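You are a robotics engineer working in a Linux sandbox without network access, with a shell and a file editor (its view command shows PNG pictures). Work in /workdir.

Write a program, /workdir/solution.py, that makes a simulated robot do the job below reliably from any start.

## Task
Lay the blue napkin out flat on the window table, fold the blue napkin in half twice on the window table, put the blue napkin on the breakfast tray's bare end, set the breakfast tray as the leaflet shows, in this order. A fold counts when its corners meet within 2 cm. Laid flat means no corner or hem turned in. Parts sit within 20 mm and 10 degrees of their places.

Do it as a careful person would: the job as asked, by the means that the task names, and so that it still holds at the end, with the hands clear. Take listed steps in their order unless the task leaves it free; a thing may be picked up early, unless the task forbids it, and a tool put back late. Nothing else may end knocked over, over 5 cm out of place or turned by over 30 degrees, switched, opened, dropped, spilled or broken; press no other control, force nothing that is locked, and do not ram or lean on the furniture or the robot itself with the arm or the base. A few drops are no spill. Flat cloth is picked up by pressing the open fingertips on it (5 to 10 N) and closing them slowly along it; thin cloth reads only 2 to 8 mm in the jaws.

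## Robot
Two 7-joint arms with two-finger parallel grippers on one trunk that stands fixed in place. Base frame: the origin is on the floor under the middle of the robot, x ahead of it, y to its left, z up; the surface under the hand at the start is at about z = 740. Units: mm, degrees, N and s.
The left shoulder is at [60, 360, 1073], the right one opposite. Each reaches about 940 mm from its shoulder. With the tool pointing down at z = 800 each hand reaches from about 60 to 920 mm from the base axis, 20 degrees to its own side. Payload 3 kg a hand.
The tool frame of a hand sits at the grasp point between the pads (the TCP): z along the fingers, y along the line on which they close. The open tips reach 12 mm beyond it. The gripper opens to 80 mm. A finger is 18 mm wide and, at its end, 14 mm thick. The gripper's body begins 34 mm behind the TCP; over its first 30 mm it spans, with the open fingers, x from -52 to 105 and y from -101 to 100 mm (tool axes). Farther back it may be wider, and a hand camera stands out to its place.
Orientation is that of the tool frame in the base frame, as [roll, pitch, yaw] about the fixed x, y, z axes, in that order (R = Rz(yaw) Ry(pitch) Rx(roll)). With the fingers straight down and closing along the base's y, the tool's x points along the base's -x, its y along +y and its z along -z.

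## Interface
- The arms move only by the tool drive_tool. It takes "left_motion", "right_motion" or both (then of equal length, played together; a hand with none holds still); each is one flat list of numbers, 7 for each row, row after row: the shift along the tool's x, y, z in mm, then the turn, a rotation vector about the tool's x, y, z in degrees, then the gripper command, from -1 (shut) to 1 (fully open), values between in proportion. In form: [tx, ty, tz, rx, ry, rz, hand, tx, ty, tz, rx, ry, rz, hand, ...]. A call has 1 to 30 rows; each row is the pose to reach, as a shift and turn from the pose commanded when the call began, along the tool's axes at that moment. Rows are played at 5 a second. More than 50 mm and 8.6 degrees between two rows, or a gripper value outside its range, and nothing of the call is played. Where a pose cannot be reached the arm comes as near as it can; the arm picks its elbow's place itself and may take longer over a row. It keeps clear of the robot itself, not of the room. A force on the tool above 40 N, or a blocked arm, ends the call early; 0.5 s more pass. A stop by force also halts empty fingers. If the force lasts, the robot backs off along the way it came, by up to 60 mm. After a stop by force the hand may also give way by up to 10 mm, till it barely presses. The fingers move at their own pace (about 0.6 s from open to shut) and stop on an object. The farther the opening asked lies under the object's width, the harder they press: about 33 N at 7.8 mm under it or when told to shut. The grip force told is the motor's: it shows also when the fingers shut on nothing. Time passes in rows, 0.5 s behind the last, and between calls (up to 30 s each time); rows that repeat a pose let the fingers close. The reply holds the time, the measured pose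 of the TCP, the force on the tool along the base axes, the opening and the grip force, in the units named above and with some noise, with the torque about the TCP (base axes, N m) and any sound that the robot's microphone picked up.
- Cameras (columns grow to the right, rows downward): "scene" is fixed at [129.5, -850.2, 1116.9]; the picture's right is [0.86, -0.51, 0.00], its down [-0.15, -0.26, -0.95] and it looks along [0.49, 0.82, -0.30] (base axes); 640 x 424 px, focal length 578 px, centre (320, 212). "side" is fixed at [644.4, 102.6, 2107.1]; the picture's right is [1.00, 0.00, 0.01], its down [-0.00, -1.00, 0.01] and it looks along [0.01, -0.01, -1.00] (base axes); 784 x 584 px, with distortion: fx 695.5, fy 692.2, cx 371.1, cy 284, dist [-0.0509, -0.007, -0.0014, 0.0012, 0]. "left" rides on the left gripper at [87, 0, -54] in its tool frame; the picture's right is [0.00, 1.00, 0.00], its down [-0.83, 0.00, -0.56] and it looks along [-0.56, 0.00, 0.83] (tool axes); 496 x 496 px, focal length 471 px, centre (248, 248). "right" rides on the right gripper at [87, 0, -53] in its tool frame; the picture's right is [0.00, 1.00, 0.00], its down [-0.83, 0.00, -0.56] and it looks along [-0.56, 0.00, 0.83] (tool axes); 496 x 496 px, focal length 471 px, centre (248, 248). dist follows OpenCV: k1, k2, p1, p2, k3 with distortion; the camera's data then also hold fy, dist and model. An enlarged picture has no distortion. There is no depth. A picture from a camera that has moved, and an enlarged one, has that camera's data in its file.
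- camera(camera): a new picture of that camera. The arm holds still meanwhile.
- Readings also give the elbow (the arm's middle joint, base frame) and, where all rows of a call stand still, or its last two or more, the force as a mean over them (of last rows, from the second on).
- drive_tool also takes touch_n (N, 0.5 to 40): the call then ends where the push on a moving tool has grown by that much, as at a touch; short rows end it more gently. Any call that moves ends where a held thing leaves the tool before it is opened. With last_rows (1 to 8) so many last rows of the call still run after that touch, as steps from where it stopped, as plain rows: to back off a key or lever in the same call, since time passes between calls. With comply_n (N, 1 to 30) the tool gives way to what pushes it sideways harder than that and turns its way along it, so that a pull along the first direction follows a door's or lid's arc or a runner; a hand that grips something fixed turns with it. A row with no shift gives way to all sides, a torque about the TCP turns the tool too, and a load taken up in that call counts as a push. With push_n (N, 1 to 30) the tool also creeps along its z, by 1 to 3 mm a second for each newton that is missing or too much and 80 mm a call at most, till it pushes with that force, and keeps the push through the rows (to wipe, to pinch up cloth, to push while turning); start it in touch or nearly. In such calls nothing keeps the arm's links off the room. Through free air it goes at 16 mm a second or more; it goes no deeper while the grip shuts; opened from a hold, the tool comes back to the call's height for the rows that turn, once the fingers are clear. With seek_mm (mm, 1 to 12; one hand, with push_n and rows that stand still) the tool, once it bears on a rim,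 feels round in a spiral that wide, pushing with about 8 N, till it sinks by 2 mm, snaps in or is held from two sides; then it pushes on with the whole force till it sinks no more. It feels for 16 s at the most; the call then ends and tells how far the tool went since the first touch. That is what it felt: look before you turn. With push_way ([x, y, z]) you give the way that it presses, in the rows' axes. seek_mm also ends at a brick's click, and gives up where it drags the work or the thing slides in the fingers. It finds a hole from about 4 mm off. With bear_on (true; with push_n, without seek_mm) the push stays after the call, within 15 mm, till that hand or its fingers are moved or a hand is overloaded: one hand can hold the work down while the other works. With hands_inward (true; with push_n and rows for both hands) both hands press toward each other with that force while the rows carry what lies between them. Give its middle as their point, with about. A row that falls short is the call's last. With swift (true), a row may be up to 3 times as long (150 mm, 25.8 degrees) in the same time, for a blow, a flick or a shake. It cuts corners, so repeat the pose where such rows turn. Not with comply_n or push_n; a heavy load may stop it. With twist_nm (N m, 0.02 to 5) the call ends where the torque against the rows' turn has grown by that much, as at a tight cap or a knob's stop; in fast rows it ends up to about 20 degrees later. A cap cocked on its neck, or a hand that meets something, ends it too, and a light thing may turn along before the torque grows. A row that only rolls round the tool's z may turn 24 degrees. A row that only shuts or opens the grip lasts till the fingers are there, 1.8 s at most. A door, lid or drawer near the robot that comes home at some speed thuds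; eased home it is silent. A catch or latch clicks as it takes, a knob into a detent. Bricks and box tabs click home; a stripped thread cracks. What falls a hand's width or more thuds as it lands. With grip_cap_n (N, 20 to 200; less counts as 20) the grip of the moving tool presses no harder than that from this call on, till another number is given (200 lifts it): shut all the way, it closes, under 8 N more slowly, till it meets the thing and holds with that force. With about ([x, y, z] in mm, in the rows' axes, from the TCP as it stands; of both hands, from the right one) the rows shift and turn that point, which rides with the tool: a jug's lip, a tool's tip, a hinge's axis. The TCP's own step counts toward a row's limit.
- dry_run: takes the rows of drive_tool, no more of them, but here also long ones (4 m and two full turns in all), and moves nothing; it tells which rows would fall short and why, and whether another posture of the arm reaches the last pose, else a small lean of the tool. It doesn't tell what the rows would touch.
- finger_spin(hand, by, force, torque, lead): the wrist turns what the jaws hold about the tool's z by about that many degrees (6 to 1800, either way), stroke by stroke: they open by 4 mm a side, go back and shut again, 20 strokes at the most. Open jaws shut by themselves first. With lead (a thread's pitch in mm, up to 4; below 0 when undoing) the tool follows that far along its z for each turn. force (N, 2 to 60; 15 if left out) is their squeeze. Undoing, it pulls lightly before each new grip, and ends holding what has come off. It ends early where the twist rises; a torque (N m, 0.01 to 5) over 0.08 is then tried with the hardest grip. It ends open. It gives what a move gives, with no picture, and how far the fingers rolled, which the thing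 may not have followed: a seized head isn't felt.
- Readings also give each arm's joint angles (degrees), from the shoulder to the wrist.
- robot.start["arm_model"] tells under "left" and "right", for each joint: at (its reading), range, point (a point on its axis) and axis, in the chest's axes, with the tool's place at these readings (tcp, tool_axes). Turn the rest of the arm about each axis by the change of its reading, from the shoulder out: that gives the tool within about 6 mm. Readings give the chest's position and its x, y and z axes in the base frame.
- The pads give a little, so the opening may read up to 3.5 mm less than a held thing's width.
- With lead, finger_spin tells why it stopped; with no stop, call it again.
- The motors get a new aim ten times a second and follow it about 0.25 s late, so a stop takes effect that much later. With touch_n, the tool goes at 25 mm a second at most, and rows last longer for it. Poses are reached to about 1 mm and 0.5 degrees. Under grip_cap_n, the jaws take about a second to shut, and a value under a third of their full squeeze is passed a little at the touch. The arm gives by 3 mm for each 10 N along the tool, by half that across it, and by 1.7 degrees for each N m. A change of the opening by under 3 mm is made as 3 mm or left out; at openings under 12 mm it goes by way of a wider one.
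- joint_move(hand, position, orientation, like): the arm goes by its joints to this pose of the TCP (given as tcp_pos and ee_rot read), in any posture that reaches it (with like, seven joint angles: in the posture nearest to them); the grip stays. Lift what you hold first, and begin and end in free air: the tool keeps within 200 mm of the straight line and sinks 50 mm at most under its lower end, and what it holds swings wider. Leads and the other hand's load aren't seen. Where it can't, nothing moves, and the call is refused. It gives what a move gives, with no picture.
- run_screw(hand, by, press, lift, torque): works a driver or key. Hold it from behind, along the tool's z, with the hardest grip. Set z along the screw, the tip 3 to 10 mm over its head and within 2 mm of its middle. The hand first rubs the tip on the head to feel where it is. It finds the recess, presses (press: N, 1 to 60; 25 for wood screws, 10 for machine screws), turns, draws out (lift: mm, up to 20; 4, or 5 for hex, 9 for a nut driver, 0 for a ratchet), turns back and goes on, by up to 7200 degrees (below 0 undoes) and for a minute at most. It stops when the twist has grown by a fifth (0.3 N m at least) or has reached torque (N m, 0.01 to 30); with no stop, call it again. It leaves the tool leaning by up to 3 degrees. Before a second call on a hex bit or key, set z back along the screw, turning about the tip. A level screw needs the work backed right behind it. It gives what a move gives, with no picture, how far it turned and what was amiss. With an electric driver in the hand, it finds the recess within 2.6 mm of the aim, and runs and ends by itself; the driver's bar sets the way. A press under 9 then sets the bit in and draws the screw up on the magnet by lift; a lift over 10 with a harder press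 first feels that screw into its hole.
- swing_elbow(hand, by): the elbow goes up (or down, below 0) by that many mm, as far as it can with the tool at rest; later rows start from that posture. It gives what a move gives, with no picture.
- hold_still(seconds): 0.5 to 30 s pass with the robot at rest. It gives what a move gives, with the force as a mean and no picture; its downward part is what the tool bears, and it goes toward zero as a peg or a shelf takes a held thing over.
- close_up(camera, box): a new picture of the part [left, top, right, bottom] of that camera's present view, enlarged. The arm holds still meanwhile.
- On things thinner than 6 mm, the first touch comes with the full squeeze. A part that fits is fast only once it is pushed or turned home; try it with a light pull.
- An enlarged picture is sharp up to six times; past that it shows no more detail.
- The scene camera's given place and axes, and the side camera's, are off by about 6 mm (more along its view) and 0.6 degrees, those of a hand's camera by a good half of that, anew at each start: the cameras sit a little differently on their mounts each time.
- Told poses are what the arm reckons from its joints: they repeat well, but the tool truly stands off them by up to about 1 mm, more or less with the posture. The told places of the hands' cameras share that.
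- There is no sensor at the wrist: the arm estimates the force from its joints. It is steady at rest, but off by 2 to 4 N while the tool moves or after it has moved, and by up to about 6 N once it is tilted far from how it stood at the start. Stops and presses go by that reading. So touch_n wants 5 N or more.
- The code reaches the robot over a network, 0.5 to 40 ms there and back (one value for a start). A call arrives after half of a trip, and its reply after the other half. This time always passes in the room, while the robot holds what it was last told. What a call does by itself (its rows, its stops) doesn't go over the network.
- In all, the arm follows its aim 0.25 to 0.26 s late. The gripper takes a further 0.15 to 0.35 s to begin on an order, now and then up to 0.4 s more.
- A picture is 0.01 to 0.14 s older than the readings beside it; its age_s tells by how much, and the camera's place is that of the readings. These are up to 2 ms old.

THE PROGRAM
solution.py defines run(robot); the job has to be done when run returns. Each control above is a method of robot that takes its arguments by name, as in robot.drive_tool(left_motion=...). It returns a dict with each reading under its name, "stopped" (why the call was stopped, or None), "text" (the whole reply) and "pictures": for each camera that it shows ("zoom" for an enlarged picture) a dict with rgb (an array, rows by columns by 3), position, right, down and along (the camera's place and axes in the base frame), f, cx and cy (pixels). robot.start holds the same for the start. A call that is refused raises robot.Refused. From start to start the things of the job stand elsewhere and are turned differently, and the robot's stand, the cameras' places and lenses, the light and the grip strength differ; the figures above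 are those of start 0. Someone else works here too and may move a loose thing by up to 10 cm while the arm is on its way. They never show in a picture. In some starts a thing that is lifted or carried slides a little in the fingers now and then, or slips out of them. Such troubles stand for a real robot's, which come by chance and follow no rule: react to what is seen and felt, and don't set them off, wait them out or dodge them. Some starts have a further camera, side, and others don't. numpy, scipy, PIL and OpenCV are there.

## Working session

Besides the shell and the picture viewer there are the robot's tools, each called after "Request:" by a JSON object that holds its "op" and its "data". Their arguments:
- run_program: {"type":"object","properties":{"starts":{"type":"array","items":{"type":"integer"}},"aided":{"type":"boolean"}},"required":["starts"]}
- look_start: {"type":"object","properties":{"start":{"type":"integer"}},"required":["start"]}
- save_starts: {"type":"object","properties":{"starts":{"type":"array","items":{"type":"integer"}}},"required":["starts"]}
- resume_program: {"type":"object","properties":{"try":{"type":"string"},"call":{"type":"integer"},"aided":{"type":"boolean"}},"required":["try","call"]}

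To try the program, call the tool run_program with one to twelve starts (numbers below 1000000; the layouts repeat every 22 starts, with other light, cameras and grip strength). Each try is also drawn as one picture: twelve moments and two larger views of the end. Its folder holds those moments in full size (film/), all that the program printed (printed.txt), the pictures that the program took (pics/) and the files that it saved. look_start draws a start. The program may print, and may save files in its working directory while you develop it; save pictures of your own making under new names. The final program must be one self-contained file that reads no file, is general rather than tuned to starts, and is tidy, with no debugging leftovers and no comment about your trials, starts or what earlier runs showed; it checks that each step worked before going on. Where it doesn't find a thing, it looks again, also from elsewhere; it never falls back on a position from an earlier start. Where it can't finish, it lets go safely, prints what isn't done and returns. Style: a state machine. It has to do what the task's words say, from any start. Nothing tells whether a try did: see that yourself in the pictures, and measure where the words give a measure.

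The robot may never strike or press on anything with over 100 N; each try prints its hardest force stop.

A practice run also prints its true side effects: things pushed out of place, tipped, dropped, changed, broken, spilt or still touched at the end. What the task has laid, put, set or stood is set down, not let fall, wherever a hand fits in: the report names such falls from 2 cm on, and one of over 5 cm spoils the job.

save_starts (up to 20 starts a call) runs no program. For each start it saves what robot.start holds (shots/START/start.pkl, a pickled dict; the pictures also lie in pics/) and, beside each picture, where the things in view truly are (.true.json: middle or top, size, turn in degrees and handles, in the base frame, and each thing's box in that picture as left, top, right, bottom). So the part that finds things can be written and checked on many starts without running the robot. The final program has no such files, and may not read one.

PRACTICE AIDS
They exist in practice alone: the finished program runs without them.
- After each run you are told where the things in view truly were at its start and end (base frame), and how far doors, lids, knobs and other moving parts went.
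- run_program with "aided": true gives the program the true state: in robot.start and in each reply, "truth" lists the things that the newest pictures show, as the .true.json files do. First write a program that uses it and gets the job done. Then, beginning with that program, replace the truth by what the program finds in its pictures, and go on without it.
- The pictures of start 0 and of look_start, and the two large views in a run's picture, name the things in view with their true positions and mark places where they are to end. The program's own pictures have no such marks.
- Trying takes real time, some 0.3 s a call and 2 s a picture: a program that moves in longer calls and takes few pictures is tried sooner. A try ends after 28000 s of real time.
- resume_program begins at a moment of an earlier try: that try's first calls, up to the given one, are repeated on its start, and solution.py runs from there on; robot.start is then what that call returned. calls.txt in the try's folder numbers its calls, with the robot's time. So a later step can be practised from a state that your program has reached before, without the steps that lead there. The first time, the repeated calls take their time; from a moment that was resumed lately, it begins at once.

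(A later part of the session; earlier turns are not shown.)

```bash
cd /workdir; cat src/d_parts.py src/e_table.py
```

```text
# ---------------------------------------------------------------- seeing the crockery

class Shape:
    """A round thing. `profile` is its outside as (radius, height) from foot to top, `arcs` its
    sharp edges as (radius, height, degrees in sight, weight), `sides` the heights between which its
    outline shows and `paints` its colours as (radius, height, colour)."""

    def __init__(self, name, profile, arcs, sides, paints):
        self.name, self.paints = name, paints
        self.profile = np.array(profile, float)
        self.radius, self.height = self.profile.max(0)
        self.level = max(h for r, h in profile if r == self.radius)
        self.arcs = np.array([(r, h, np.radians(a)) for r, h, span, count in arcs
                              for a in np.linspace(-span / 2, span / 2, count, endpoint=False)]).reshape(-1, 3)
        self.sides = []
        for (r0, h0), (r1, h1) in zip(profile, profile[1:]):
            if sides[0] <= h0 and h1 <= sides[1]:
                count = int(np.hypot(r1 - r0, h1 - h0) / 4.5) + 1
                self.sides += [(r0 + (r1 - r0) * t, h0 + (h1 - h0) * t, *unit(vec(h1 - h0, r0 - r1)), sign)
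                               for t in (np.arange(count) + 0.5) / count for sign in (-1, 1)]
        self.sides = np.array(self.sides).reshape(-1, 5)

    def standing(self, xy, floor):
        return Thing(self, (xy[0], xy[1], floor + self.level, 0, 0))

    def match(self, view, states, blur):
        """Scores states (the middle of the widest level and the tilt vector, one a row) against a picture."""
        tilt = np.radians(np.hypot(states[:, 3], states[:, 4]))[:, None]
        up = np.c_[units(states[:, 3:]) * np.sin(tilt), np.cos(tilt)][:, None]
        foot = states[:, None, :3] - up * self.level
        camera = view.origin - foot
        above = (camera * up).sum(-1)
        front = units(camera - up * above[..., None])
        away, side = (camera * front).sum(-1), np.cross(up, front)

        def outward(angle):
            return front * np.cos(angle)[..., None] + side * np.sin(angle)[..., None]

        def point(r, h, angle):
            return foot + outward(angle) * np.reshape(r, (-1, 1)) + up * np.reshape(h, (-1, 1))

        r, h, angle = self.arcs.T
        on_arcs = point(r, h, angle)
        arc_normals = np.cross(on_arcs - view.origin, outward(angle + np.pi / 2))
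        r, h, out, rise, sign = self.sides.T
        cosine = (out * r + rise * (h - above)) / (out * away)
        angle = sign * np.arccos(np.clip(cosine, -1, 1))
        side_normals = (outward(angle) * out[:, None] + up * rise[:, None]) * (np.abs(cosine) < 1)[..., None]
        edges = view.edge_match(np.hstack([on_arcs, point(r, h, angle)]), np.hstack([arc_normals, side_normals]), blur)
        around = np.linspace(0, 2 * np.pi, 10, endpoint=False)
        colours = np.mean([view.colour_match(point(r, h, around), colour) for r, h, colour in self.paints], 0)
        return edges * (0.1 + 0.9 * ramp(colours, 0.1, 0.7))

    def fit(self, view, start, play=4.0, sink=7.0, tilting=14.0):
        """The thing near the state `start`: about `play` mm aside, `sink` mm higher or lower.
        It keeps the tilt of that state unless another fits clearly better."""
        start = np.array(start, float)
        scale, ray = view.scale(start[:3]), unit(start[:3] - view.origin)
        aside = unit(np.cross(ray, view.axes[1]))
        steps = np.zeros((5, 5))
        steps[:3, :3] = aside * play, np.cross(ray, aside) * play, ray * sink * 0.7
        steps[3:, 3:] = np.eye(2) * tilting

        def settle(state, steps, count):
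            for blur, share in ((round(1.0 * scale, 1), 1.0), (round(0.5 * scale, 1), 0.6), (0.6, 0.2)):
                def score(states):
                    astray = (np.maximum(0, np.abs(states[:, 2] - start[2]) - sink)
                              + np.maximum(0, np.hypot(*(states[:, 3:] - start[3:]).T) - 2.5 * tilting))
                    return self.match(view, states, blur) - 0.03 * astray

                narrowed = steps * np.where(np.arange(len(steps)) < 2, share ** 2, share)[:, None]
                state, best = climb(score, state, narrowed, count=count)
            return Thing(self, state, best)

        found = plain = settle(start, steps[:3], 80)
        if tilting and len(self.arcs) and plain.score < 0.62:
            for state in (plain.state, start):
                tilted = settle(state, steps, 200)
                if tilted.score > max(found.score, plain.score + 0.05):
                    found = tilted
        return found

    def search(self, view, low, high, floor, **limits):
        """The likeliest fits among what stands on about the level `floor` in the given area."""
        grid = np.mgrid[low[0]:high[0]:4.0, low[1]:high[1]:4.0].reshape(2, -1).T
        states = np.c_[grid, np.tile((floor + self.level, 0, 0), (len(grid), 1))]
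        colour = self.paints[-1][2]
        tinted = lookup(cv2.blur(view.colours[colour], (9, 9)), view.pixels(states[None, :, :3]))[0] > 0.3
        states, found = states[tinted], []
        if len(states):
            states = states[np.argsort(-self.match(view, states, round(2 * view.scale(states.mean(0)[:3]))))]
        while len(states) and len(found) < 3:
            found.append(self.fit(view, states[0], **limits))
            states = states[np.hypot(*(states[:, :2] - states[0, :2]).T) > 30]
        return [thing for thing in found if thing.score > 0.25]


class Thing:
    """A shape at a place."""

    def __init__(self, shape, state, score=1.0):
        self.shape, self.state, self.score = shape, np.array(state, float), score
        self.place, self.tilt = self.state[:3], self.state[3:]
        self.axes = Pose.swing(-self.tilt)
        self.up = self.axes[:, 2]

    def at_height(self, h):
        return self.place + self.up * (h - self.shape.level)

    def points(self):
        local = np.vstack([ring((0, 0), r, h - self.shape.level) for r, h in self.shape.profile])
        return self.place + local @ self.axes.T

    def gap(self, points):
        """The distance from the nearest of the points to the cylinder around the thing."""
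        local = (points - self.at_height(self.shape.height / 2)) @ self.axes
        wide, high = np.hypot(local[:, 0], local[:, 1]) - self.shape.radius, np.abs(local[:, 2]) - self.shape.height / 2
        return float((np.hypot(np.maximum(wide, 0), np.maximum(high, 0)) + np.minimum(np.maximum(wide, high), 0)).min())


EGG_PROFILE = [(21 * np.cos(a), 23 + (31 if a > 0 else 23) * np.sin(a)) for a in np.radians(np.arange(-90, 91, 6))]
BOWL = Shape("bowl", [(28, 0), (28, 8), (42, 19), (47.5, 31), (52.5, 61)],
             [(52.5, 61, 360, 48), (49.2, 61, 360, 48)], (31, 61), [(51.3, 61, "blue"), (35, 61, "white")])
CUP = Shape("egg cup", [(21, 0), (21, 3), (11, 8), (11, 14), (21, 26), (24, 42)],
            [(24, 42, 360, 30), (21, 42, 360, 36), (21, 1.5, 150, 14)], (26, 42), [(22.5, 42, "white"), (13, 42, "white")])
EGG = Shape("egg", EGG_PROFILE, [], (5, 52), [(16, 23, "brown"), (8, 30, "brown")])
POT = Shape("butter pot", [(25, 0), (25, 40)],
            [(24.8, 39.5, 360, 28), (20.3, 40, 360, 42), (25, 0, 150, 10)], (0, 40), [(12, 40, "yellow"), (22.7, 40, "yellow")])
LID = Shape("lid", [(19, 0), (19, 6), (26, 6), (26, 9), (6.5, 15), (8.5, 18), (8.5, 27), (5, 30)],
            [(26.2, 9, 360, 42), (8.5, 27, 360, 20), (5, 30, 360, 12)], (18, 27), [(21, 10, "yellow"), (13, 13, "yellow")])
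BIG_MAT, SMALL_MAT = (Shape("mat", [(r, 0), (r, 1)], [(r, 0.5, 360, 48)], (0, 0),
                            [(r + 6, 0, "red"), (r - 6, 0, "cork")]) for r in (40, 27.5))


def tell_apart(choices):
    """One fit or none from each list, so that no two share a place and the sum of scores is highest."""
    def worth(things):
        crowded = any(norm(a.place[:2] - b.place[:2]) < 0.6 * (a.shape.radius + b.shape.radius)
                      for a, b in itertools.combinations(things, 2))
        return -1 if crowded else sum(thing.score for thing in things)

    picks = ([thing for thing in pick if thing] for pick in itertools.product(*(fits + [None] for fits in choices)))
    return {thing.shape: thing for thing in max(picks, key=worth)}


class Tray:
    """The tray's rim as a rectangle; `along` runs from its bare end to the mats."""

    FLOOR, RIM = TABLE + 7, TABLE + 20

    def __init__(self, view):
        top = TopView(view, (450, -100), (1050, 850), self.RIM, cell=2.0)
        red = (cv2.blur(top.sample(view.colours["red"]), (3, 3)) > 0.5) & top.seen
        dim = top.sample(view.channels[..., 0])
        lit = cv2.morphologyEx((dim > np.percentile(dim[top.seen], 90) - 0.45).astype(np.uint8), cv2.MORPH_CLOSE, disc(2))
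        mask = largest_patch(cv2.morphologyEx((red & (lit == 0)).astype(np.uint8), cv2.MORPH_OPEN, disc(1)))
        if mask.sum() < 4000:
            raise Setback("the tray is not in sight")
        corners = cv2.boxPoints(cv2.minAreaRect(top.xy[mask].astype(np.float32))).astype(float)
        short, long = sorted((corners[1] - corners[0], corners[2] - corners[1]), key=norm)
        self.centre, self.length, self.width = corners.mean(0), norm(long), norm(short)
        self.along = unit(long) * np.sign(long[0])
        self.low, self.high = corners.min(0), corners.max(0)

    def point(self, local):
        return self.centre + self.along * local[0] + across(self.along) * local[1]

    def local(self, xy):
        return vec((xy - self.centre) @ self.along, (xy - self.centre) @ across(self.along))

    def covers(self, xy):
        return bool((np.abs(self.local(xy[:2])) < (self.length / 2, self.width / 2)).all())

    def rim_gap(self, points):
        """The distance from the nearest of the points to the rim."""
        local = (points[:, :2] - self.centre) @ np.array([self.along, across(self.along)]).T
        outside = (np.abs(local) - (self.length / 2, self.width / 2)).max(1)
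        return float(np.hypot(np.maximum(0, np.abs(outside + 6) - 6), np.maximum(0, points[:, 2] - self.RIM)).min())


# ---------------------------------------------------------------- the workplace

class Workplace:
    """What is known of the table: its front edge, the tray with its mats, and the crockery."""

    BOARD = 22.0

    def __init__(self, arms):
        self.arms = arms
        self.tray = None
        self.mats = {}
        self.things = {}
        self.edge = self.middle = self.far = None

    def lookout(self, hand):
        """Where a hand waits out of the way, with its side of the table in view."""
        if self.tray is None:
            return Pose((450, 330 * SIDE[hand], 1150))
        return Pose((490, self.tray.centre[1] - 10, 1100) if hand == "left" else (470, self.middle - 320, 1120))

    def approach(self, goals, opening):
        """Takes empty hands to their goals by a way above everything on the table; one after the
        other where they would be in each other's way."""
        arms = self.arms

        def route(hand):
            here, goal = arms.pose(hand), goals[hand]
            safe = TABLE + 115 if norm((goal.p - here.p)[:2]) > 40 else 0
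            return [here.raised(max(0, safe - here.p[2])), goal.raised(max(0, safe - goal.p[2])), goal]

        def astray():
            return [hand for hand in goals if norm(arms.pose(hand).p - goals[hand].p) > 12
                    or norm(arms.pose(hand).axes - goals[hand].axes) > 0.2 or abs(arms.opening[hand] - opening) > 1]

        routes = {hand: route(hand) for hand in astray()}
        if len(routes) == 2 and all(map(arms.apart, *arms.rows_along(routes, 220, 0).values())):
            arms.move(routes, opening=dict.fromkeys(routes, opening))
        for _ in range(2):
            for hand in sorted(astray(), key=lambda hand: SIDE[hand] * (arms.pose(hand).p[1] - goals[hand].p[1])):
                arms.move({hand: route(hand)}, opening={hand: opening})

    def withdraw(self, *hands, **poses):
        self.approach({hand: poses.get(hand) or self.lookout(hand) for hand in hands}, 80)

    def clearance(self, pose, openings, obstacles, load=None):
        """The least distance from a hand at any of the openings, and from what it carries, to the things around."""
        body = pose.carry(HAND_BODY)
        points = np.vstack([body] + [pose.carry(finger(opening, side)) for opening in openings for side in (-1, 1)])
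        floor = np.where(body[:, 0] < self.edge - 12, 0, TABLE + np.where(body[:, 1] < self.middle - 165, self.BOARD, 8))
        room = min((body[:, 2] - floor).min(), self.far + 10 - points[:, 0].max(), self.tray.rim_gap(points))
        if load:
            points = np.vstack([points, load.points()])
        return min([room] + [thing.gap(points) for thing in obstacles])

    def floor(self, xy):
        return Tray.FLOOR if self.tray.covers(xy) else TABLE

    @property
    def lane(self):
        """The middle of the free part of the table between the crockery and the tray."""
        crockery = max([self.middle - 185] + [thing.place[1] + thing.shape.radius for thing in self.others()])
        return min((crockery + self.tray.low[1]) / 2, self.middle + 25)

    def see_tray(self):
        view = self.arms.look("left")
        tray = Tray(view)
        if not (300 < tray.length < 430 and 200 < tray.width < 300):
            raise Setback("the tray is not wholly in sight")
        self.tray = tray
        return view

    def see_edge(self, view):
        """The table's front edge: where the dark floor gives way to the light top."""
        top = TopView(view, (380, self.tray.low[1] - 100), (self.tray.low[0] - 8, self.tray.high[1]), TABLE)
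        light = np.median(top.sample(view.channels[..., 0]), 1)
        rise = (light[8:] - light[:-8]) * top.seen.mean(1).round()[:-8]
        self.edge = float(top.xy[np.argmax(rise) + 8, 0, 0])
        self.middle, self.far = self.tray.low[1] - 200, self.tray.high[0] + 35

    def mat_area(self):
        return np.vstack([at(self.tray.point((x, y)), z) for x, y, z in block((-5, 200), (-135, 135), (TABLE, TABLE + 80))])

    def see_mats(self):
        """The leaflet puts the bowl on the big mat, the egg cup on the small mat at the tray's end
        and the butter pot on the other."""
        view = self.arms.look("left", self.mat_area())
        big, small = ([mat for mat in shape.search(view, self.tray.low, self.tray.high, Tray.FLOOR, sink=0.5, tilting=0)
                       if mat.score > 0.42] for shape in (BIG_MAT, SMALL_MAT))
        if len(big) < 1 or len(small) < 2:
            raise Setback("the mats are not all in sight")
        inner, outer = sorted((self.tray.local(mat.place[:2]) for mat in small[:2]), key=lambda local: local[0])
        self.mats = {BOWL: self.tray.local(big[0].place[:2]), CUP: outer, POT: inner}

    def see_crockery(self, hand, low, high, shapes):
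        """Looks for the shapes in an area; gives those that are found."""
        view = self.arms.look(hand, block((low[0], high[0]), (low[1], high[1]), (TABLE, TABLE + 50)))
        choices = []
        for shape in shapes:
            known = self.things.get(shape)
            again = known and shape.fit(view, known.state, play=3)
            still_there = again and again.score > max(0.45, min(known.score, 0.7) - 0.12)
            choices.append([again] if still_there else shape.search(view, low, high, TABLE + 6))
        found = tell_apart(choices)
        self.things.update(found)
        log('crockery', *[show(t) for t in found.values()]) #D
        return found

    def board_area(self):
        return vec(self.edge, self.middle - 530), vec(self.far - 20, self.middle - 110)

    def others(self, *shapes):
        return [thing for shape, thing in self.things.items() if shape not in shapes]


# ---------------------------------------------------------------- handling the crockery

Grip = namedtuple("Grip", "height radius wall opening width force")
GRIPS = {
    BOWL: Grip(height=52, radius=49.4, wall=9, opening=36, width=3.5, force=200),
    CUP: Grip(height=41, radius=0, wall=0, opening=68, width=48, force=200),
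    EGG: Grip(height=30, radius=0, wall=0, opening=62, width=42, force=20),
    POT: Grip(height=35, radius=0, wall=0, opening=70, width=50, force=200),
    LID: Grip(height=29, radius=0, wall=0, opening=38, width=17, force=200),
}
SEATS = {EGG: (CUP, 19.0), LID: (POT, 34.0)}


class Hold:
    """A thing and the pose of the hand that has it."""

    def __init__(self, pose, thing):
        self.pose, self.thing = pose, thing

    def thing_at(self, pose):
        turn = pose.axes @ self.pose.axes.T
        return Thing(self.thing.shape, (*(pose.p + turn @ (self.thing.place - self.pose.p)), *slope(turn @ self.thing.up)))

    def pose_for(self, goal, yaw_change):
        """The pose that makes the thing stand like `goal`."""
        turn = goal.axes @ spin(yaw_change) @ self.thing.axes.T
        return Pose.from_axes(goal.place + turn @ (self.pose.p - self.thing.place), turn @ self.pose.axes,
                              self.pose.yaw + yaw_change)


class Handler:
    """Picks up, carries and sets down crockery with one hand."""

    HOVER = 55.0

    def __init__(self, hand, workplace):
        self.hand, self.place, self.arms = hand, workplace, workplace.arms

    def move(self, *route, **options):
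        return self.arms.move({self.hand: route}, **options)

    def clearance(self, pose, opening, obstacles, load=None):
        body = pose.carry(HAND_BODY)
        points = np.vstack([body] + [pose.carry(finger(opening, side)) for side in (-1, 1)])
        room = min(body[:, 2].min() - Tray.RIM, points[:, 2].min() - TABLE, self.place.far - points[:, 0].max() + 10)
        if load:
            points = np.vstack([points, load.points()])
        return min([room] + [thing.gap(points) for thing in obstacles])

    def awkwardness(self, pose, shape, obstacles):
        """Infinite for a pose out of reach; large where the hand comes near to something."""
        arms, hand = self.arms, self.hand
        if not (arms.reachable(hand, pose) and arms.reachable(hand, pose.raised(self.HOVER))):
            return np.inf
        room = self.clearance(pose, GRIPS[shape].opening, obstacles)
        roll = abs(pose.yaw - arms.bearing(hand, pose.p) + 20 * SIDE[hand])
        return max(0, 14 - room) ** 2 / 14 + 0.1 * norm(pose.lean) + 0.01 * roll

    def grasps(self, thing):
        grip, bearing = GRIPS[thing.shape], self.arms.bearing(self.hand, thing.place)
        for yaw in 15.0 * (round(bearing / 15) - SIDE[self.hand] * np.arange(-7, 13)):
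            forward = heading(yaw) * np.sign(heading(yaw) @ heading(bearing))
            for slant, side in itertools.product((0, 7, 14, 20, 27), (-1, 1) if grip.radius else (0,)):
                radial = heading(yaw + 90) * side
                local = Pose(at(radial * grip.radius, grip.height - thing.shape.level), yaw, forward * slant - radial * grip.wall)
                yield Pose.from_axes(thing.place + thing.axes @ local.p, thing.axes @ local.axes, yaw)

    def setting(self, hold, goal, yaw_changes=(0, -30, 30, -60, 60, -100, 100, -150, 150)):
        """The best pose in which to set the held thing down like `goal`, and its cost."""
        shape = goal.shape
        obstacles = self.place.others(shape, SEATS.get(shape, (None,))[0])
        poses = [(hold.pose_for(goal, change), change) for change in yaw_changes]
        return min(((self.awkwardness(pose, shape, obstacles) + 0.01 * abs(change), pose) for pose, change in poses),
                   key=lambda choice: choice[0])

    def plan(self, thing, goal, near=None):
        """The grasp that serves best for both ends of the way, or None."""
        obstacles = self.place.others(thing.shape, SEATS.get(thing.shape, (None,))[0] if norm(thing.place - goal.place) < 20 else None)
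        choices = [(self.awkwardness(pose, thing.shape, obstacles) + (0.05 * abs(pose.yaw - near.yaw) if near else 0), pose)
                   for pose in self.grasps(thing)]
        best, least = None, 40.0
        for cost, pose in sorted(choices, key=lambda choice: choice[0]):
            if cost < least:
                cost += self.setting(Hold(pose, thing), goal)[0]
                if cost < least:
                    best, least = pose, cost
        log('plan', self.hand, best and I([*best.p, best.yaw, *best.lean]), round(least, 1)) #D
        return best

    def see(self, view, thing):
        """The thing in a close picture, at its expected place or moved."""
        shape = thing.shape
        fits = [shape.fit(view, thing.state, play=5, sink=12)]
        if fits[0].score < 0.55:
            floor = np.clip(thing.at_height(0)[2], TABLE + 6, None)
            fits += shape.search(view, thing.place[:2] - 110, thing.place[:2] + 110, floor)
        fits = [fit for fit in fits if all(norm(fit.place - other.place) > 22 for other in self.place.others(shape))]
        best = max(fits, key=lambda fit: fit.score, default=None)
        log('see', show(best)) #D
        if best is None or best.score < 0.4:
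            del self.place.things[shape]
            raise Setback(f"the {shape.name} is not where it was")
        self.place.things[shape] = best
        return best

    def pick(self, shape, goal):
        arms, hand, grip = self.arms, self.hand, GRIPS[shape]
        thing, grasp = self.place.things[shape], None
        for _ in range(4):
            aimed, grasp = grasp, self.plan(thing, goal, grasp)
            if grasp is None:
                raise Setback(f"there is no room to grasp the {shape.name}")
            if aimed and norm(aimed.p - grasp.p) < 14 and norm(aimed.axes - grasp.axes) < 0.3:
                break
            hover, here = grasp.moved(thing.up * self.HOVER), arms.pose(hand)
            safe = max(TABLE + 115, hover.p[2] + 10)
            self.move(here.raised(max(0, safe - here.p[2])), hover.raised(safe - hover.p[2]), hover, opening={hand: 80})
            thing = self.see(arms.look(hand), thing)
        self.move(grasp.moved(thing.up * 42), opening={hand: grip.opening}, dwell=1, grip_cap_n=grip.force)
        if self.move(grasp, ease=0, touch_n=9) and norm(arms.pose(hand).p - grasp.p) > 4:
            self.move(arms.pose(hand).moved(thing.up * self.HOVER))
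            raise Setback(f"the fingers met something at the {shape.name}")
        arms.grip([hand], [grip.width + 6, 0, 0])
        log('grasped', shape.name) #D
        if not self.has(shape):
            self.let_go(shape)
            raise Setback(f"the {shape.name} was missed")
        lateral = arms.pose(hand).axes[:, 1]
        shift = 0 if grip.radius else lateral * ((arms.pose(hand).p - thing.at_height(grip.height)) @ lateral)
        return Hold(arms.pose(hand), Thing(shape, (*(thing.place + shift), *thing.tilt)))

    def has(self, shape):
        width = GRIPS[shape].width
        return max(0.6, width - 7) < self.arms.width(self.hand) < width + 5

    def let_go(self, shape):
        arms, grip = self.arms, GRIPS[shape]
        arms.grip([self.hand], [grip.width + 4, grip.width + 4, grip.opening])
        self.move(arms.pose(self.hand).raised(self.HOVER), speed=120, grip_cap_n=200)

    def check(self, shape):
        if not self.has(shape):
            self.place.things.pop(shape, None)
            raise Setback(f"the {shape.name} has slipped out")

    def carry(self, hold, goal, rise):
        """Brings the thing to `rise` mm over its goal, as low as the things between allow."""
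        shape, start = goal.shape, hold.pose
        end = self.setting(hold, goal)[1]
        for level in TABLE + np.arange(36, 150, 12):
            lifted = start.raised(max(16, level - hold.thing.points()[:, 2].min()))
            over = end.raised(max(rise, level - goal.at_height(0)[2]))
            way = [lifted.toward(over, t) for t in np.linspace(0.08, 0.92, 20)]
            if min(self.clearance(pose, GRIPS[shape].width, self.place.others(shape), hold.thing_at(pose)) for pose in way) > 11:
                break
        log('carry level', level) #D
        self.move(lifted, over, speed=150, ease=2)
        self.check(shape)

    def see_held(self, view, hold):
        """The hold as the picture shows it, in case the thing has slid down or swung in the fingers."""
        pose = self.arms.pose(self.hand)
        expected = hold.thing_at(pose)
        states = []
        for slide, swing in itertools.product(np.arange(-2, 12.1, 0.5), range(-24, 25, 2)):
            turn = Rotation.from_rotvec(pose.axes[:, 1] * swing, degrees=True).as_matrix()
            states.append((*(pose.p + turn @ (expected.place - pose.p - vec(0, 0, slide))), *slope(turn @ expected.up)))
        states = np.array(states)
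        scores = expected.shape.match(view, states, 3.0)
        near = (np.hypot(*(states[:, 3:] - expected.tilt).T) < 5) & (np.abs(states[:, 2] - expected.place[2]) < 2.1)
        seen = Thing(expected.shape, states[np.argmax(scores)], scores.max())
        log('held', show(seen), 'expected', show(expected), round(scores[near].max(), 2)) #D
        return Hold(pose, seen if seen.score > max(0.4, scores[near].max() + 0.12) else expected)

    def put(self, hold, goal, support=None):
        arms, hand, shape = self.arms, self.hand, goal.shape
        self.carry(hold, goal, 48 if support else 25)
        view = arms.look(hand)
        hold = self.see_held(view, hold)
        if support:
            view.hide(hold.thing.points())
            goal = self.seat(shape, self.see(view, support))
        end = self.setting(hold, goal, (0, -15, 15, -30, 30))[1]
        self.move(end.raised(25 if support else 15), end.raised(12), speed=80)
        self.check(shape)
        self.move(end.raised(-2), speed=10, ease=0, touch_n=6)
        log('down', shape.name, round(arms.pose(hand).p[2] - end.p[2], 1)) #D
        self.place.things[shape] = hold.thing_at(arms.pose(hand))
        self.let_go(shape)
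        log('put', show(self.place.things[shape])) #D

    @staticmethod
    def seat(shape, support):
        return Thing(shape, (*support.at_height(SEATS[shape][1] + shape.level), *support.tilt))
```

```bash
cd /workdir; cat src/h_job.py dev/harness.py dev/mk.py dev/e3.py dev/e4.py dev/fs.py dev/crop.py dev/sum.py dev/expc.py
```

```text
# ---------------------------------------------------------------- the job

class Job:
    """A state machine: each state is a method that acts, checks the result and gives the next state.
    After a setback it goes on with `self.recovery`."""

    MOST_VISITS = 60

    def __init__(self, robot):
        self.arms = Arms(robot)
        self.place = Workplace(self.arms)
        self.draper = Draper(self.place)
        self.refusal = robot.Refused
        self.visits = Counter()
        self.recovery = self.survey
        self.outline = self.sheet = self.tip = None
        self.folds = self.stalls = self.slides = self.strokes = self.tries = self.best_area = 0

    def run(self, state):
        while state:
            name = state.__name__
            self.visits[name] += 1
            if self.visits[name] > self.MOST_VISITS:
                return self.give_up()
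            if dev_stop(self, name): return #D
            try:
                state = state()
            except (Setback, self.refusal) as trouble:
                log('SETBACK', trouble, hands()) #D
                print(f"{name}: {trouble}")
                state = self.recovery

    def survey(self):
        arms, place = self.arms, self.place
        arms.move({hand: [place.lookout(hand)] for hand in HANDS})
        for hand in HANDS:
            arms.calibrate(hand)
        place.see_edge(place.see_tray())
        place.withdraw(*HANDS)
        for hand in HANDS:
            arms.calibrate(hand)
        place.see_edge(place.see_tray())
        place.see_crockery("right", *place.board_area(), [BOWL, CUP, EGG, POT, LID])
        log('survey edge', place.edge, 'mid', round(place.middle), 'lane', round(place.lane)) #D
        self.recovery = self.release_napkin
        return self.inspect_napkin

    # ------------------------------------------------------------ napkin

    def inspect_napkin(self):
        self.outline = self.draper.overview()
        return self.judge_napkin

    def inspect_tray(self):
        self.outline = self.draper.tray_view()
        return self.judge_napkin

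    def judge_napkin(self):
        sheet = self.sheet = Sheet(self.outline)
        log('TRAY' if self.place.tray.covers(sheet.centre) else f'LOOK {self.folds}', sheet_text(sheet), cloth()) #D
        if self.folds == 2 and sheet.is_square():
            return self.settle_napkin if self.place.tray.covers(sheet.centre) else self.move_napkin
        if self.folds == 1 and sheet.is_strip():
            return self.fold_again if sheet.size[0] > sheet.size[1] else self.turn_strip
        self.folds = 0
        if self.outline.points[:, 0].min() < self.place.edge + 3 and self.slides < 2:
            return self.slide_napkin
        if sheet.is_flat():
            return self.fold_once
        if sheet.size.min() < CLOTH - 15:
            return self.take_hem
        near, far = sheet.cuts[[0, 3]].max(), sheet.cuts[[1, 2]].max()
        if far > 11:
            self.tip = sheet.corners[3 if sheet.cuts[1] > sheet.cuts[2] else 0]
            return self.take_corner
        return self.smooth_corner if 11 < near < 60 and self.strokes < 2 else self.take_hem

    def slide_napkin(self):
        self.slides += 1
        far = [hem for hem in self.outline.hems() if hem.inward[0] < -0.8 and hem.length > 225]
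        if not far:
            return self.take_hem
        self.draper.slide(far[0])
        return self.inspect_napkin

    def smooth_corner(self):
        self.strokes += 1
        self.draper.smooth(self.sheet, max((0, 3), key=lambda index: self.sheet.cuts[index]))
        return self.inspect_napkin

    def take_hem(self):
        """Lifting the napkin by a hem frees what is turned in on the opposite side."""
        area = len(self.outline.points)
        self.stalls = 0 if area > 1.02 * self.best_area else self.stalls + 1
        self.best_area = max(area, self.best_area)
        hems = [hem for hem in self.outline.hems()
                if hem.length > 200 and abs(hem.inward[0]) > 0.77 and min(hem.left[0], hem.right[0]) > self.place.edge]
        hems.sort(key=lambda hem: -hem.length + 12 * hem.inward[0])
        log('hems', [(round(h.length), round(azimuth(h.inward))) for h in hems], 'stalls', self.stalls) #D
        if self.stalls < 2 and area > 0.55 * CLOTH ** 2:
            for hem in hems[::-1] if self.stalls else hems:
                if self.draper.take_hem(self.outline, hem):
                    return self.lay_toward if hem.inward[0] > 0 else self.lay_away
        return self.take_corner

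    def take_corner(self):
        """Takes the tip that is known to be a corner, or else the likeliest tips in turn."""
        spots = self.outline.tips() + [Spot(self.outline.points.mean(0) + vec(0, 30), vec(0, -1))]
        if self.tip is None:
            first = (self.visits["take_corner"] - 1) % min(3, len(spots))
            spots = spots[first:] + spots[:first]
        else:
            spots.sort(key=lambda spot: norm(spot.point - self.tip) > 45)
        self.tries = self.stalls = self.best_area = 0
        if not self.draper.pinch_rim("left", spots):
            raise Setback("the pinch has missed the napkin")
        return self.draw_out

    def draw_out(self):
        """A napkin that hangs from a corner is long, and the opposite corner trails. If that lies
        doubled, the napkin is drawn again with a twist."""
        from_corner = self.tip is not None
        self.draper.draw_out((0, 65, -55)[self.tries])
        self.outline = self.draper.watch()
        self.tip, length = self.draper.trailing_tip(self.outline)
        spots = self.draper.side_spots(self.outline, self.tip)
        doubled = self.outline.wedge(self.tip, 100)[0] < 70
        spread = bool(spots) and norm(spots[0].point - self.tip) > 140 and not doubled
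        log('drawn span', round(length), 'wedge', round(self.outline.wedge(self.tip, 100)[0]), 'side', round(norm(spots[0].point - self.tip)) if spots else 0, hands(), cloth()) #D
        self.tries += 1
        if length < (322 if from_corner and (doubled or self.tries > 1) else 352):
            return self.release_napkin
        if not spread and self.tries < 3:
            return self.draw_out
        self.tries = 0
        return self.take_side if spread or (length > 352 and not doubled) else self.release_napkin

    def take_side(self):
        spot = self.draper.pinch_rim("right", self.draper.side_spots(self.outline, self.tip), turn=45)
        if spot is None:
            self.outline = self.draper.watch()
            return self.again(self.take_side)
        log('side', round(norm(spot.point - self.tip)), I(spot.point)) #D
        self.tries, self.tip = 0, None
        self.draper.open_up()
        return self.take_neighbour

    def take_neighbour(self):
        if self.draper.pinch_rim("right", self.draper.neighbour_spots(self.draper.watch()), turn=50):
            return self.lay_toward
        return self.again(self.take_neighbour)

    def again(self, state):
        self.tries += 1
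        return state if self.tries < 3 else self.release_napkin

    def lay_toward(self):
        self.slides = self.strokes = 0
        self.draper.lay_toward()
        return self.inspect_napkin

    def lay_away(self):
        self.slides = self.strokes = 0
        self.draper.lay_away()
        return self.inspect_napkin

    def release_napkin(self):
        self.draper.put_down()
        return self.inspect_napkin

    def fold_once(self):
        self.draper.fold_once(self.sheet)
        self.folds = 1
        return self.inspect_napkin

    def turn_strip(self):
        self.draper.push(self.sheet, self.draper.point(180, 0, 0)[:2], 90 - azimuth(self.sheet.along))
        return self.inspect_napkin

    def fold_again(self):
        self.draper.fold_again(self.sheet)
        self.folds = 2
        return self.inspect_napkin

    def bare_end(self):
        return self.place.tray.point((-72, 0))

    def move_napkin(self):
        self.draper.shift(self.sheet, self.bare_end())
        return self.inspect_tray

    def settle_napkin(self):
        angle = azimuth(self.place.tray.along) - azimuth(self.sheet.along)
        if norm(self.sheet.centre - self.bare_end()) < 9 and abs(angle) < 5:
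            return None
        self.draper.push(self.sheet, self.bare_end(), angle)
        return self.inspect_tray


def run(robot):
    job = Job(robot)
    job.run(job.survey)
import os,pickle,time
_f=open('log.txt','a'); _A=[None]; _n=[0]; _T={}
START=int(os.getcwd().split('start')[-1]) if 'start' in os.getcwd() else 0
I=lambda v:' '.join(str(int(round(x))) for x in np.ravel(v))
TN={'bowl':'coffee bowl','egg cup':'egg cup','egg':'boiled egg','butter pot':'butter pot','lid':'butter pot lid'}
def show(t):
    if t is None: return 'none'
    s=f"{t.shape.name}[{I(t.place)} t{norm(t.tilt):.0f} s{t.score:.2f}"; tr=_T.get(TN.get(t.shape.name))
    if tr: s+=f" err {' '.join(f'{x:.1f}' for x in t.at_height(t.shape.height/2)-tr['centre'])} T{tr['tilt']}"
    return s+']'
def log(*a):
    b=_A[0]; print(f"#{_n[0]} {b.now['clock']:.0f}s",*a,file=_f,flush=True)
def hands():
    b=_A[0]; return ' '.join(f"{h[0].upper()}[{I(b.pose(h).p)}|{b.pose(h).yaw:.0f}] w{b.width(h)} fz{b.force(h)[2]:.0f}" for h in HANDS)
def cloth():
    n=_T.get('blue napkin'); return ('| '+', '.join(I(c) for c in n['own_corners'])+f" open {n['lies_open']}") if n else ''
def true_corners(): return np.array(_T['blue napkin']['own_corners'],float)
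def save(name,rgb): cv2.imwrite(f'{name}{_n[0]:03d}.png',np.ascontiguousarray(rgb[...,::-1]))
_fixed={}
def zoom(P,half,c='scene'):
    b=_A[0]
    if c not in _fixed: _fixed[c]=(b.robot.start.get('pictures') or {}).get(c) or b.call('camera',camera=c)['pictures'][c]
    k=View(_fixed[c]); u=k.pixels(P); r=half*k.scale(np.array(P,float)); W,H=k.size
    try: b.call('close_up',camera=c,box=[int(v) for v in[max(0,u[0]-r),max(0,u[1]-r),min(W,u[0]+r),min(H,u[1]+r)]])
    except b.robot.Refused: pass
_call=Arms.call; _init=Arms.__init__
def init(s,robot):
    _init(s,robot); _A[0]=s
    for t in robot.start.get('truth') or []: _T[t['name']]=t
def call(s,control,**a):
    r=_call(s,control,**a); _n[0]+=1
    for t in r.get('truth') or []: _T[t['name']]=t
    if r.get('stopped') and 'as much as was asked' not in r['stopped']: log('  STOP',r['stopped'],hands())
    if control=='drive_tool':
        extra=[l for l in r['text'].split('\n') if not l.startswith(('clock','left_','right_','chest','left joints','right joints','stopped','stops so far'))]
        if extra: log('  NOTE',extra)
    for k,p in (r.get('pictures') or {}).items():
        pickle.dump(dict(pic=p,truth=list(_T.values()),cam=a.get('camera'),mount=dict(s.mount_error),now={k:v for k,v in s.now.items() if k not in('pictures','truth','arm_model','text')}),open(f'p{_n[0]:03d}_{k}.pkl','wb'))
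    return r
Arms.call=call; Arms.__init__=init
def keep(o,v):
    im=o.sample(v.rgb); im[~o.seen]//=3; im[o.mask&~ndimage.binary_erosion(o.mask)]=(255,0,0); save('o',im)
def gaps():
    if 'blue napkin' not in _T: return ''
    c=true_corners(); return I(sorted(norm(c[i]-c[j]) for i in range(4) for j in range(i)))
def sheet_text(s): return f"size {I(s.size)} span {I(s.span)} sides {I(s.sides)} diag {I(s.diagonals)} cuts {I(s.cuts)} dent {s.dent:.0f} c {I(s.centre)} a{azimuth(s.along):.0f} flat {s.is_flat()} gaps {gaps()}"
LIMIT=260
def dev_stop(job,name):
    return name in('take_hem','take_corner') and job.arms.now['clock']>LIMIT
def restore(robot,rundir):
    """A Job whose survey is taken from an earlier run's pictures."""
    import glob
    job=Job(robot); w=job.place; a=job.arms
    fn=f'/workdir/runs/{rundir}/survey.pkl'
    if not os.path.exists(fn):
        fs=sorted(glob.glob(f'/workdir/runs/{rundir}/p*.pkl')); ds=[pickle.load(open(f,'rb')) for f in fs[:9]]
        k=[i for i,d in enumerate(ds) if d['cam']=='right'][2]-1
        d=ds[k]; a.mount_error=d['mount']
        def view(d,h):
            ax=Rotation.from_euler('xyz',d['now'][h+'_ee_rot'],degrees=True).as_matrix(); return View(d['pic'],ax@d['mount'][h])
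        v=view(d,'left'); w.tray=Tray(v); w.see_edge(v); v=view(ds[k+2],'right')
        th=tell_apart([s.search(v,*w.board_area(),TABLE+6) for s in (BOWL,CUP,EGG,POT,LID)])
        pickle.dump((d['mount'],w.tray.__dict__,w.edge,w.middle,w.far,{s.name:(t.state,t.score) for s,t in th.items()}),open(fn,'wb'))
    a.mount_error,td,w.edge,w.middle,w.far,th=pickle.load(open(fn,'rb'))
    w.tray=Tray.__new__(Tray); w.tray.__dict__.update(td)
    w.things={s:Thing(s,*th[s.name]) for s in (BOWL,CUP,EGG,POT,LID) if s.name in th}
    job.recovery=job.release_napkin
    return job
def variant():
    """Pops the next line of dev/queue.txt."""
    L=open('/workdir/dev/queue.txt').read().strip().split('\n'); open('/workdir/dev/queue.txt','w').write('\n'.join(L[1:]))
    print('variant',L[0]); return eval(L[0])
def rel():
    c=true_corners(); return ' '.join('(%d %d %d)'%tuple(q-at(c.mean(0),741)) for q in c)
import sys
parts=sys.argv[1].split(',')
s=''.join(f"exec(compile(open('/workdir/src/{p}.py').read(),'{p}','exec'))\n" for p in parts)
s+="".join(f"exec(compile(open('/workdir/dev/{p}.py').read(),'{p}','exec'))\n" for p in ['harness']+sys.argv[2:])
open('/workdir/solution.py','w').write(s)
def look(d,tag,tray=False):
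    o=d.tray_view() if tray else d.overview(); s=Sheet(o); log(tag,sheet_text(s),cloth()); return s
def run(robot):
    j=restore(robot,f'019_start{START}'); d=j.draper; a=j.arms
    d.fold_once(look(d,'LOOK 0'))
    s=look(d,'LOOK 1'); d.turn(s,90-azimuth(s.along))
    d.fold_again(look(d,'LOOK 1'))
    d.shift(look(d,'LOOK 2'),j.place.tray.point((-72,0))); look(d,'TRAY',True)
def look(d,tag,tray=False):
    o=d.tray_view() if tray else d.overview(); s=Sheet(o); log(tag,sheet_text(s),cloth()); return s
def run(robot):
    j=restore(robot,f'019_start{START}'); d=j.draper; a=j.arms
    s=look(d,'LOOK 0')
    for k in range(2):
        i=np.argmax(s.cuts)
        if s.cuts[i]>8: d.smooth(s,s.corners[i],s.cuts[i]); s=look(d,'LOOK 0')
    d.fold_once(s)
    s=look(d,'LOOK 1'); d.turn(s,90-azimuth(s.along))
    d.fold_again(look(d,'LOOK 1'))
    d.shift(look(d,'LOOK 2'),j.place.tray.point((-72,0))); look(d,'TRAY',True)
import sys,glob,re
for r in sys.argv[1:]:
  for d in sorted(glob.glob(f'/workdir/runs/{r}_start*')):
    print('==',d.split('/')[-1])
    for l in open(d+'/log.txt'):
        l=l.strip()
        if re.search('LOOK|TRAY',l):
            m=re.search(r'(LOOK \d|TRAY).*size (\d+ \d+) span (\d+ \d+).* dent (\d+) c (\S+ \S+) (a\S+).*gaps ([\d ]+)\| (.*) open (.*)',l); g=m.groups()
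            gp=g[6].split(); gp={'LOOK 0':[], 'LOOK 1':gp[:2]}.get(g[0],gp[-1:])
            print(l.split()[0],g[0],'size',g[1],'span',g[2],'d',g[3],'c',g[4],g[5],'GAP',*gp,'|',g[7],g[8])
        elif re.search('SETBACK|STOP|NOTE',l): print(l[:200])
        elif 'pinched' in l: print('   ',*re.findall(r'w[\d.]+',l))
# crop.py cols size half RUN/pNNN ... : orthographic crops around the napkin with true corners
import sys,glob,pickle,cv2,os,numpy as np
sys.path.insert(0,'/workdir/dev')
from mont import mont
exec(open('/workdir/src/a_base.py').read())
cols,size,half=int(sys.argv[1]),int(sys.argv[2]),float(sys.argv[3]); ims=[];lab=[]
for a in sys.argv[4:]:
    r,p=a.split('/')
    for f in sorted(glob.glob(f'/workdir/runs/{r}/p{p}*.pkl')):
        d=pickle.load(open(f,'rb')); n=[t for t in d['truth'] if t['name']=='blue napkin'][0]
        v=View(d['pic']); c=np.array(n['centre'][:2]); C=np.array(n['own_corners'],float)
        t=TopView(v,c-half,c+half,C[:,2].min()+1,2*half/size); im=np.ascontiguousarray(t.sample(v.rgb)[::-1,::-1,::-1])
        for i,q in enumerate(C):
            u=size-1-(q[:2]-(c-half))/(2*half/size); cv2.circle(im,(int(u[1]),int(u[0])),3,[(0,0,255),(0,255,0),(0,255,255),(255,0,255)][i],1)
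        ims.append(im[:size,:size]); lab.append(r.split('start')[1]+':'+os.path.basename(f)[1:4])
mont(ims,cols,'/workdir/view/a.png',1,lab); print(len(ims))
import sys,glob,re
run=sys.argv[1]; only=[int(a) for a in sys.argv[2:]]
for d in sorted(glob.glob(f'/workdir/runs/{run}_start*'),key=lambda d:int(d.split('start')[1])):
    S=int(d.split('start')[1]); out=[]
    if only and S not in only: continue
    for l in open(d+'/log.txt'):
        m=re.match(r'#(\d+) (\d+)s (.*)',l.strip())
        if not m: continue
        n,t,r=m.groups(); op=re.search(r'open ([\d.]+)',r); op=op.group(1).lstrip('0') if op else ''
        if r.startswith(('LOOK','TRAY')):
            k=r[5] if r[0]=='L' else 'T'; g=re.search(r'gaps ([\d ]*)',r).group(1).split() or ['?']; sz=re.search(r'size (\d+) (\d+) span (\d+) (\d+).*cuts ([-\d ]+) dent',r).groups()
            big=min(int(sz[0]),int(sz[1]))>300
            out.append(f"|#{n} {t}s "+((f"L{op}"+('['+sz[4].replace(' ',',')+']' if big else '')) if k=='0' else 'F'+k+'g'+','.join(g[:2] if k=='1' else g[-1:])+f'({sz[0]}x{sz[1]}/{sz[2]}x{sz[3]})')+('FLAT' if 'flat True' in r else ''))
        elif r.startswith('stroked'): out.append('stroke')
        elif r.startswith('drawn'): out.append('d'+'/'.join(r.split()[2:7:2]))
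        elif r.startswith('side'): out.append('side'+r.split()[1])
        elif r.startswith('opened'): out.append('open'+op)
        elif r.startswith('hems'): out.append(r[4:].split('stalls')[0].replace(' ','').replace('),(',' ').strip('[()]'))
        elif r.startswith('taut'): out.append('taut'+r.split()[1])
        elif r.startswith('laid'): out.append(r.split()[1]+op)
        elif r.startswith('slid '): out.append('slid'+op)
        elif r.startswith('pinched') and re.search(r' w0\.[0-5] ',r): out.append('miss')
        elif r.startswith('SETBACK'): out.append('SB:'+re.sub(r' L\[.*','',r[8:]).replace("the napkin",'').replace('place on','').replace("'s rim can be pinched",'pl')[:34])
        elif r.startswith('STOP'): out.append('STOP:'+r[20:70])
        elif r.startswith(('FOLD','TRAY')): out.append(r.split()[0]+'g'+re.search(r'gaps ([\d ]+)',r).group(1).strip().replace(' ',','))
        elif r.startswith('NOTE'): out.append('note')
        elif r.startswith('no far'): out.append('nofar')
    print(S,re.sub(' +',' ',' '.join(out)))
def run(robot):
    a=Arms(robot); w=Workplace(a); H={h:Handler(h,w) for h in HANDS}
    a.move({h:[w.lookout(h)] for h in HANDS})
    for h in HANDS: a.calibrate(h)
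    w.see_edge(w.see_tray()); w.withdraw(*HANDS)
    m=[a.calibrate(h) for h in HANDS]; w.see_edge(w.see_tray()); w.see_mats()
    log('survey',np.round(m,2),[I(e) for e in a.mount_error.values()],'edge',w.edge,'mid',round(w.middle),[I(v) for v in w.mats.values()])
    zoom((1077,w.middle+38,860),210)
    order=[BOWL,CUP,EGG,POT,LID]; relay=vec(590,w.middle+60 if w.middle<0 else w.middle-20 if w.middle<120 else w.middle-40)
    for i,sh in enumerate(order):
      for attempt in range(2):
        try:
            w.see_crockery('right',*w.board_area(),order[i:])
            if sh not in w.things: raise Setback('not found')
            goal=sh.standing(relay+vec(25,0)*(sh is BOWL),TABLE); hold=H['right'].pick(sh,goal)
            H['right'].put(hold,goal); w.withdraw('right')
            sup=w.things[SEATS[sh][0]] if sh in SEATS else None
            goal=Handler.seat(sh,sup) if sup else sh.standing(w.tray.point(w.mats[sh]),Tray.FLOOR)
            H['left'].put(H['left'].pick(sh,goal),goal,sup); w.withdraw('left'); w.see_tray()
            v=a.look('left',w.mat_area()); log('RESULT',*[show(s.fit(v,w.things[s].state)) for s in [sh]])
            break
        except Setback as e:
            log('SETBACK',e,hands()); zoom(a.pose('right').p,200); w.withdraw(*HANDS)
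```

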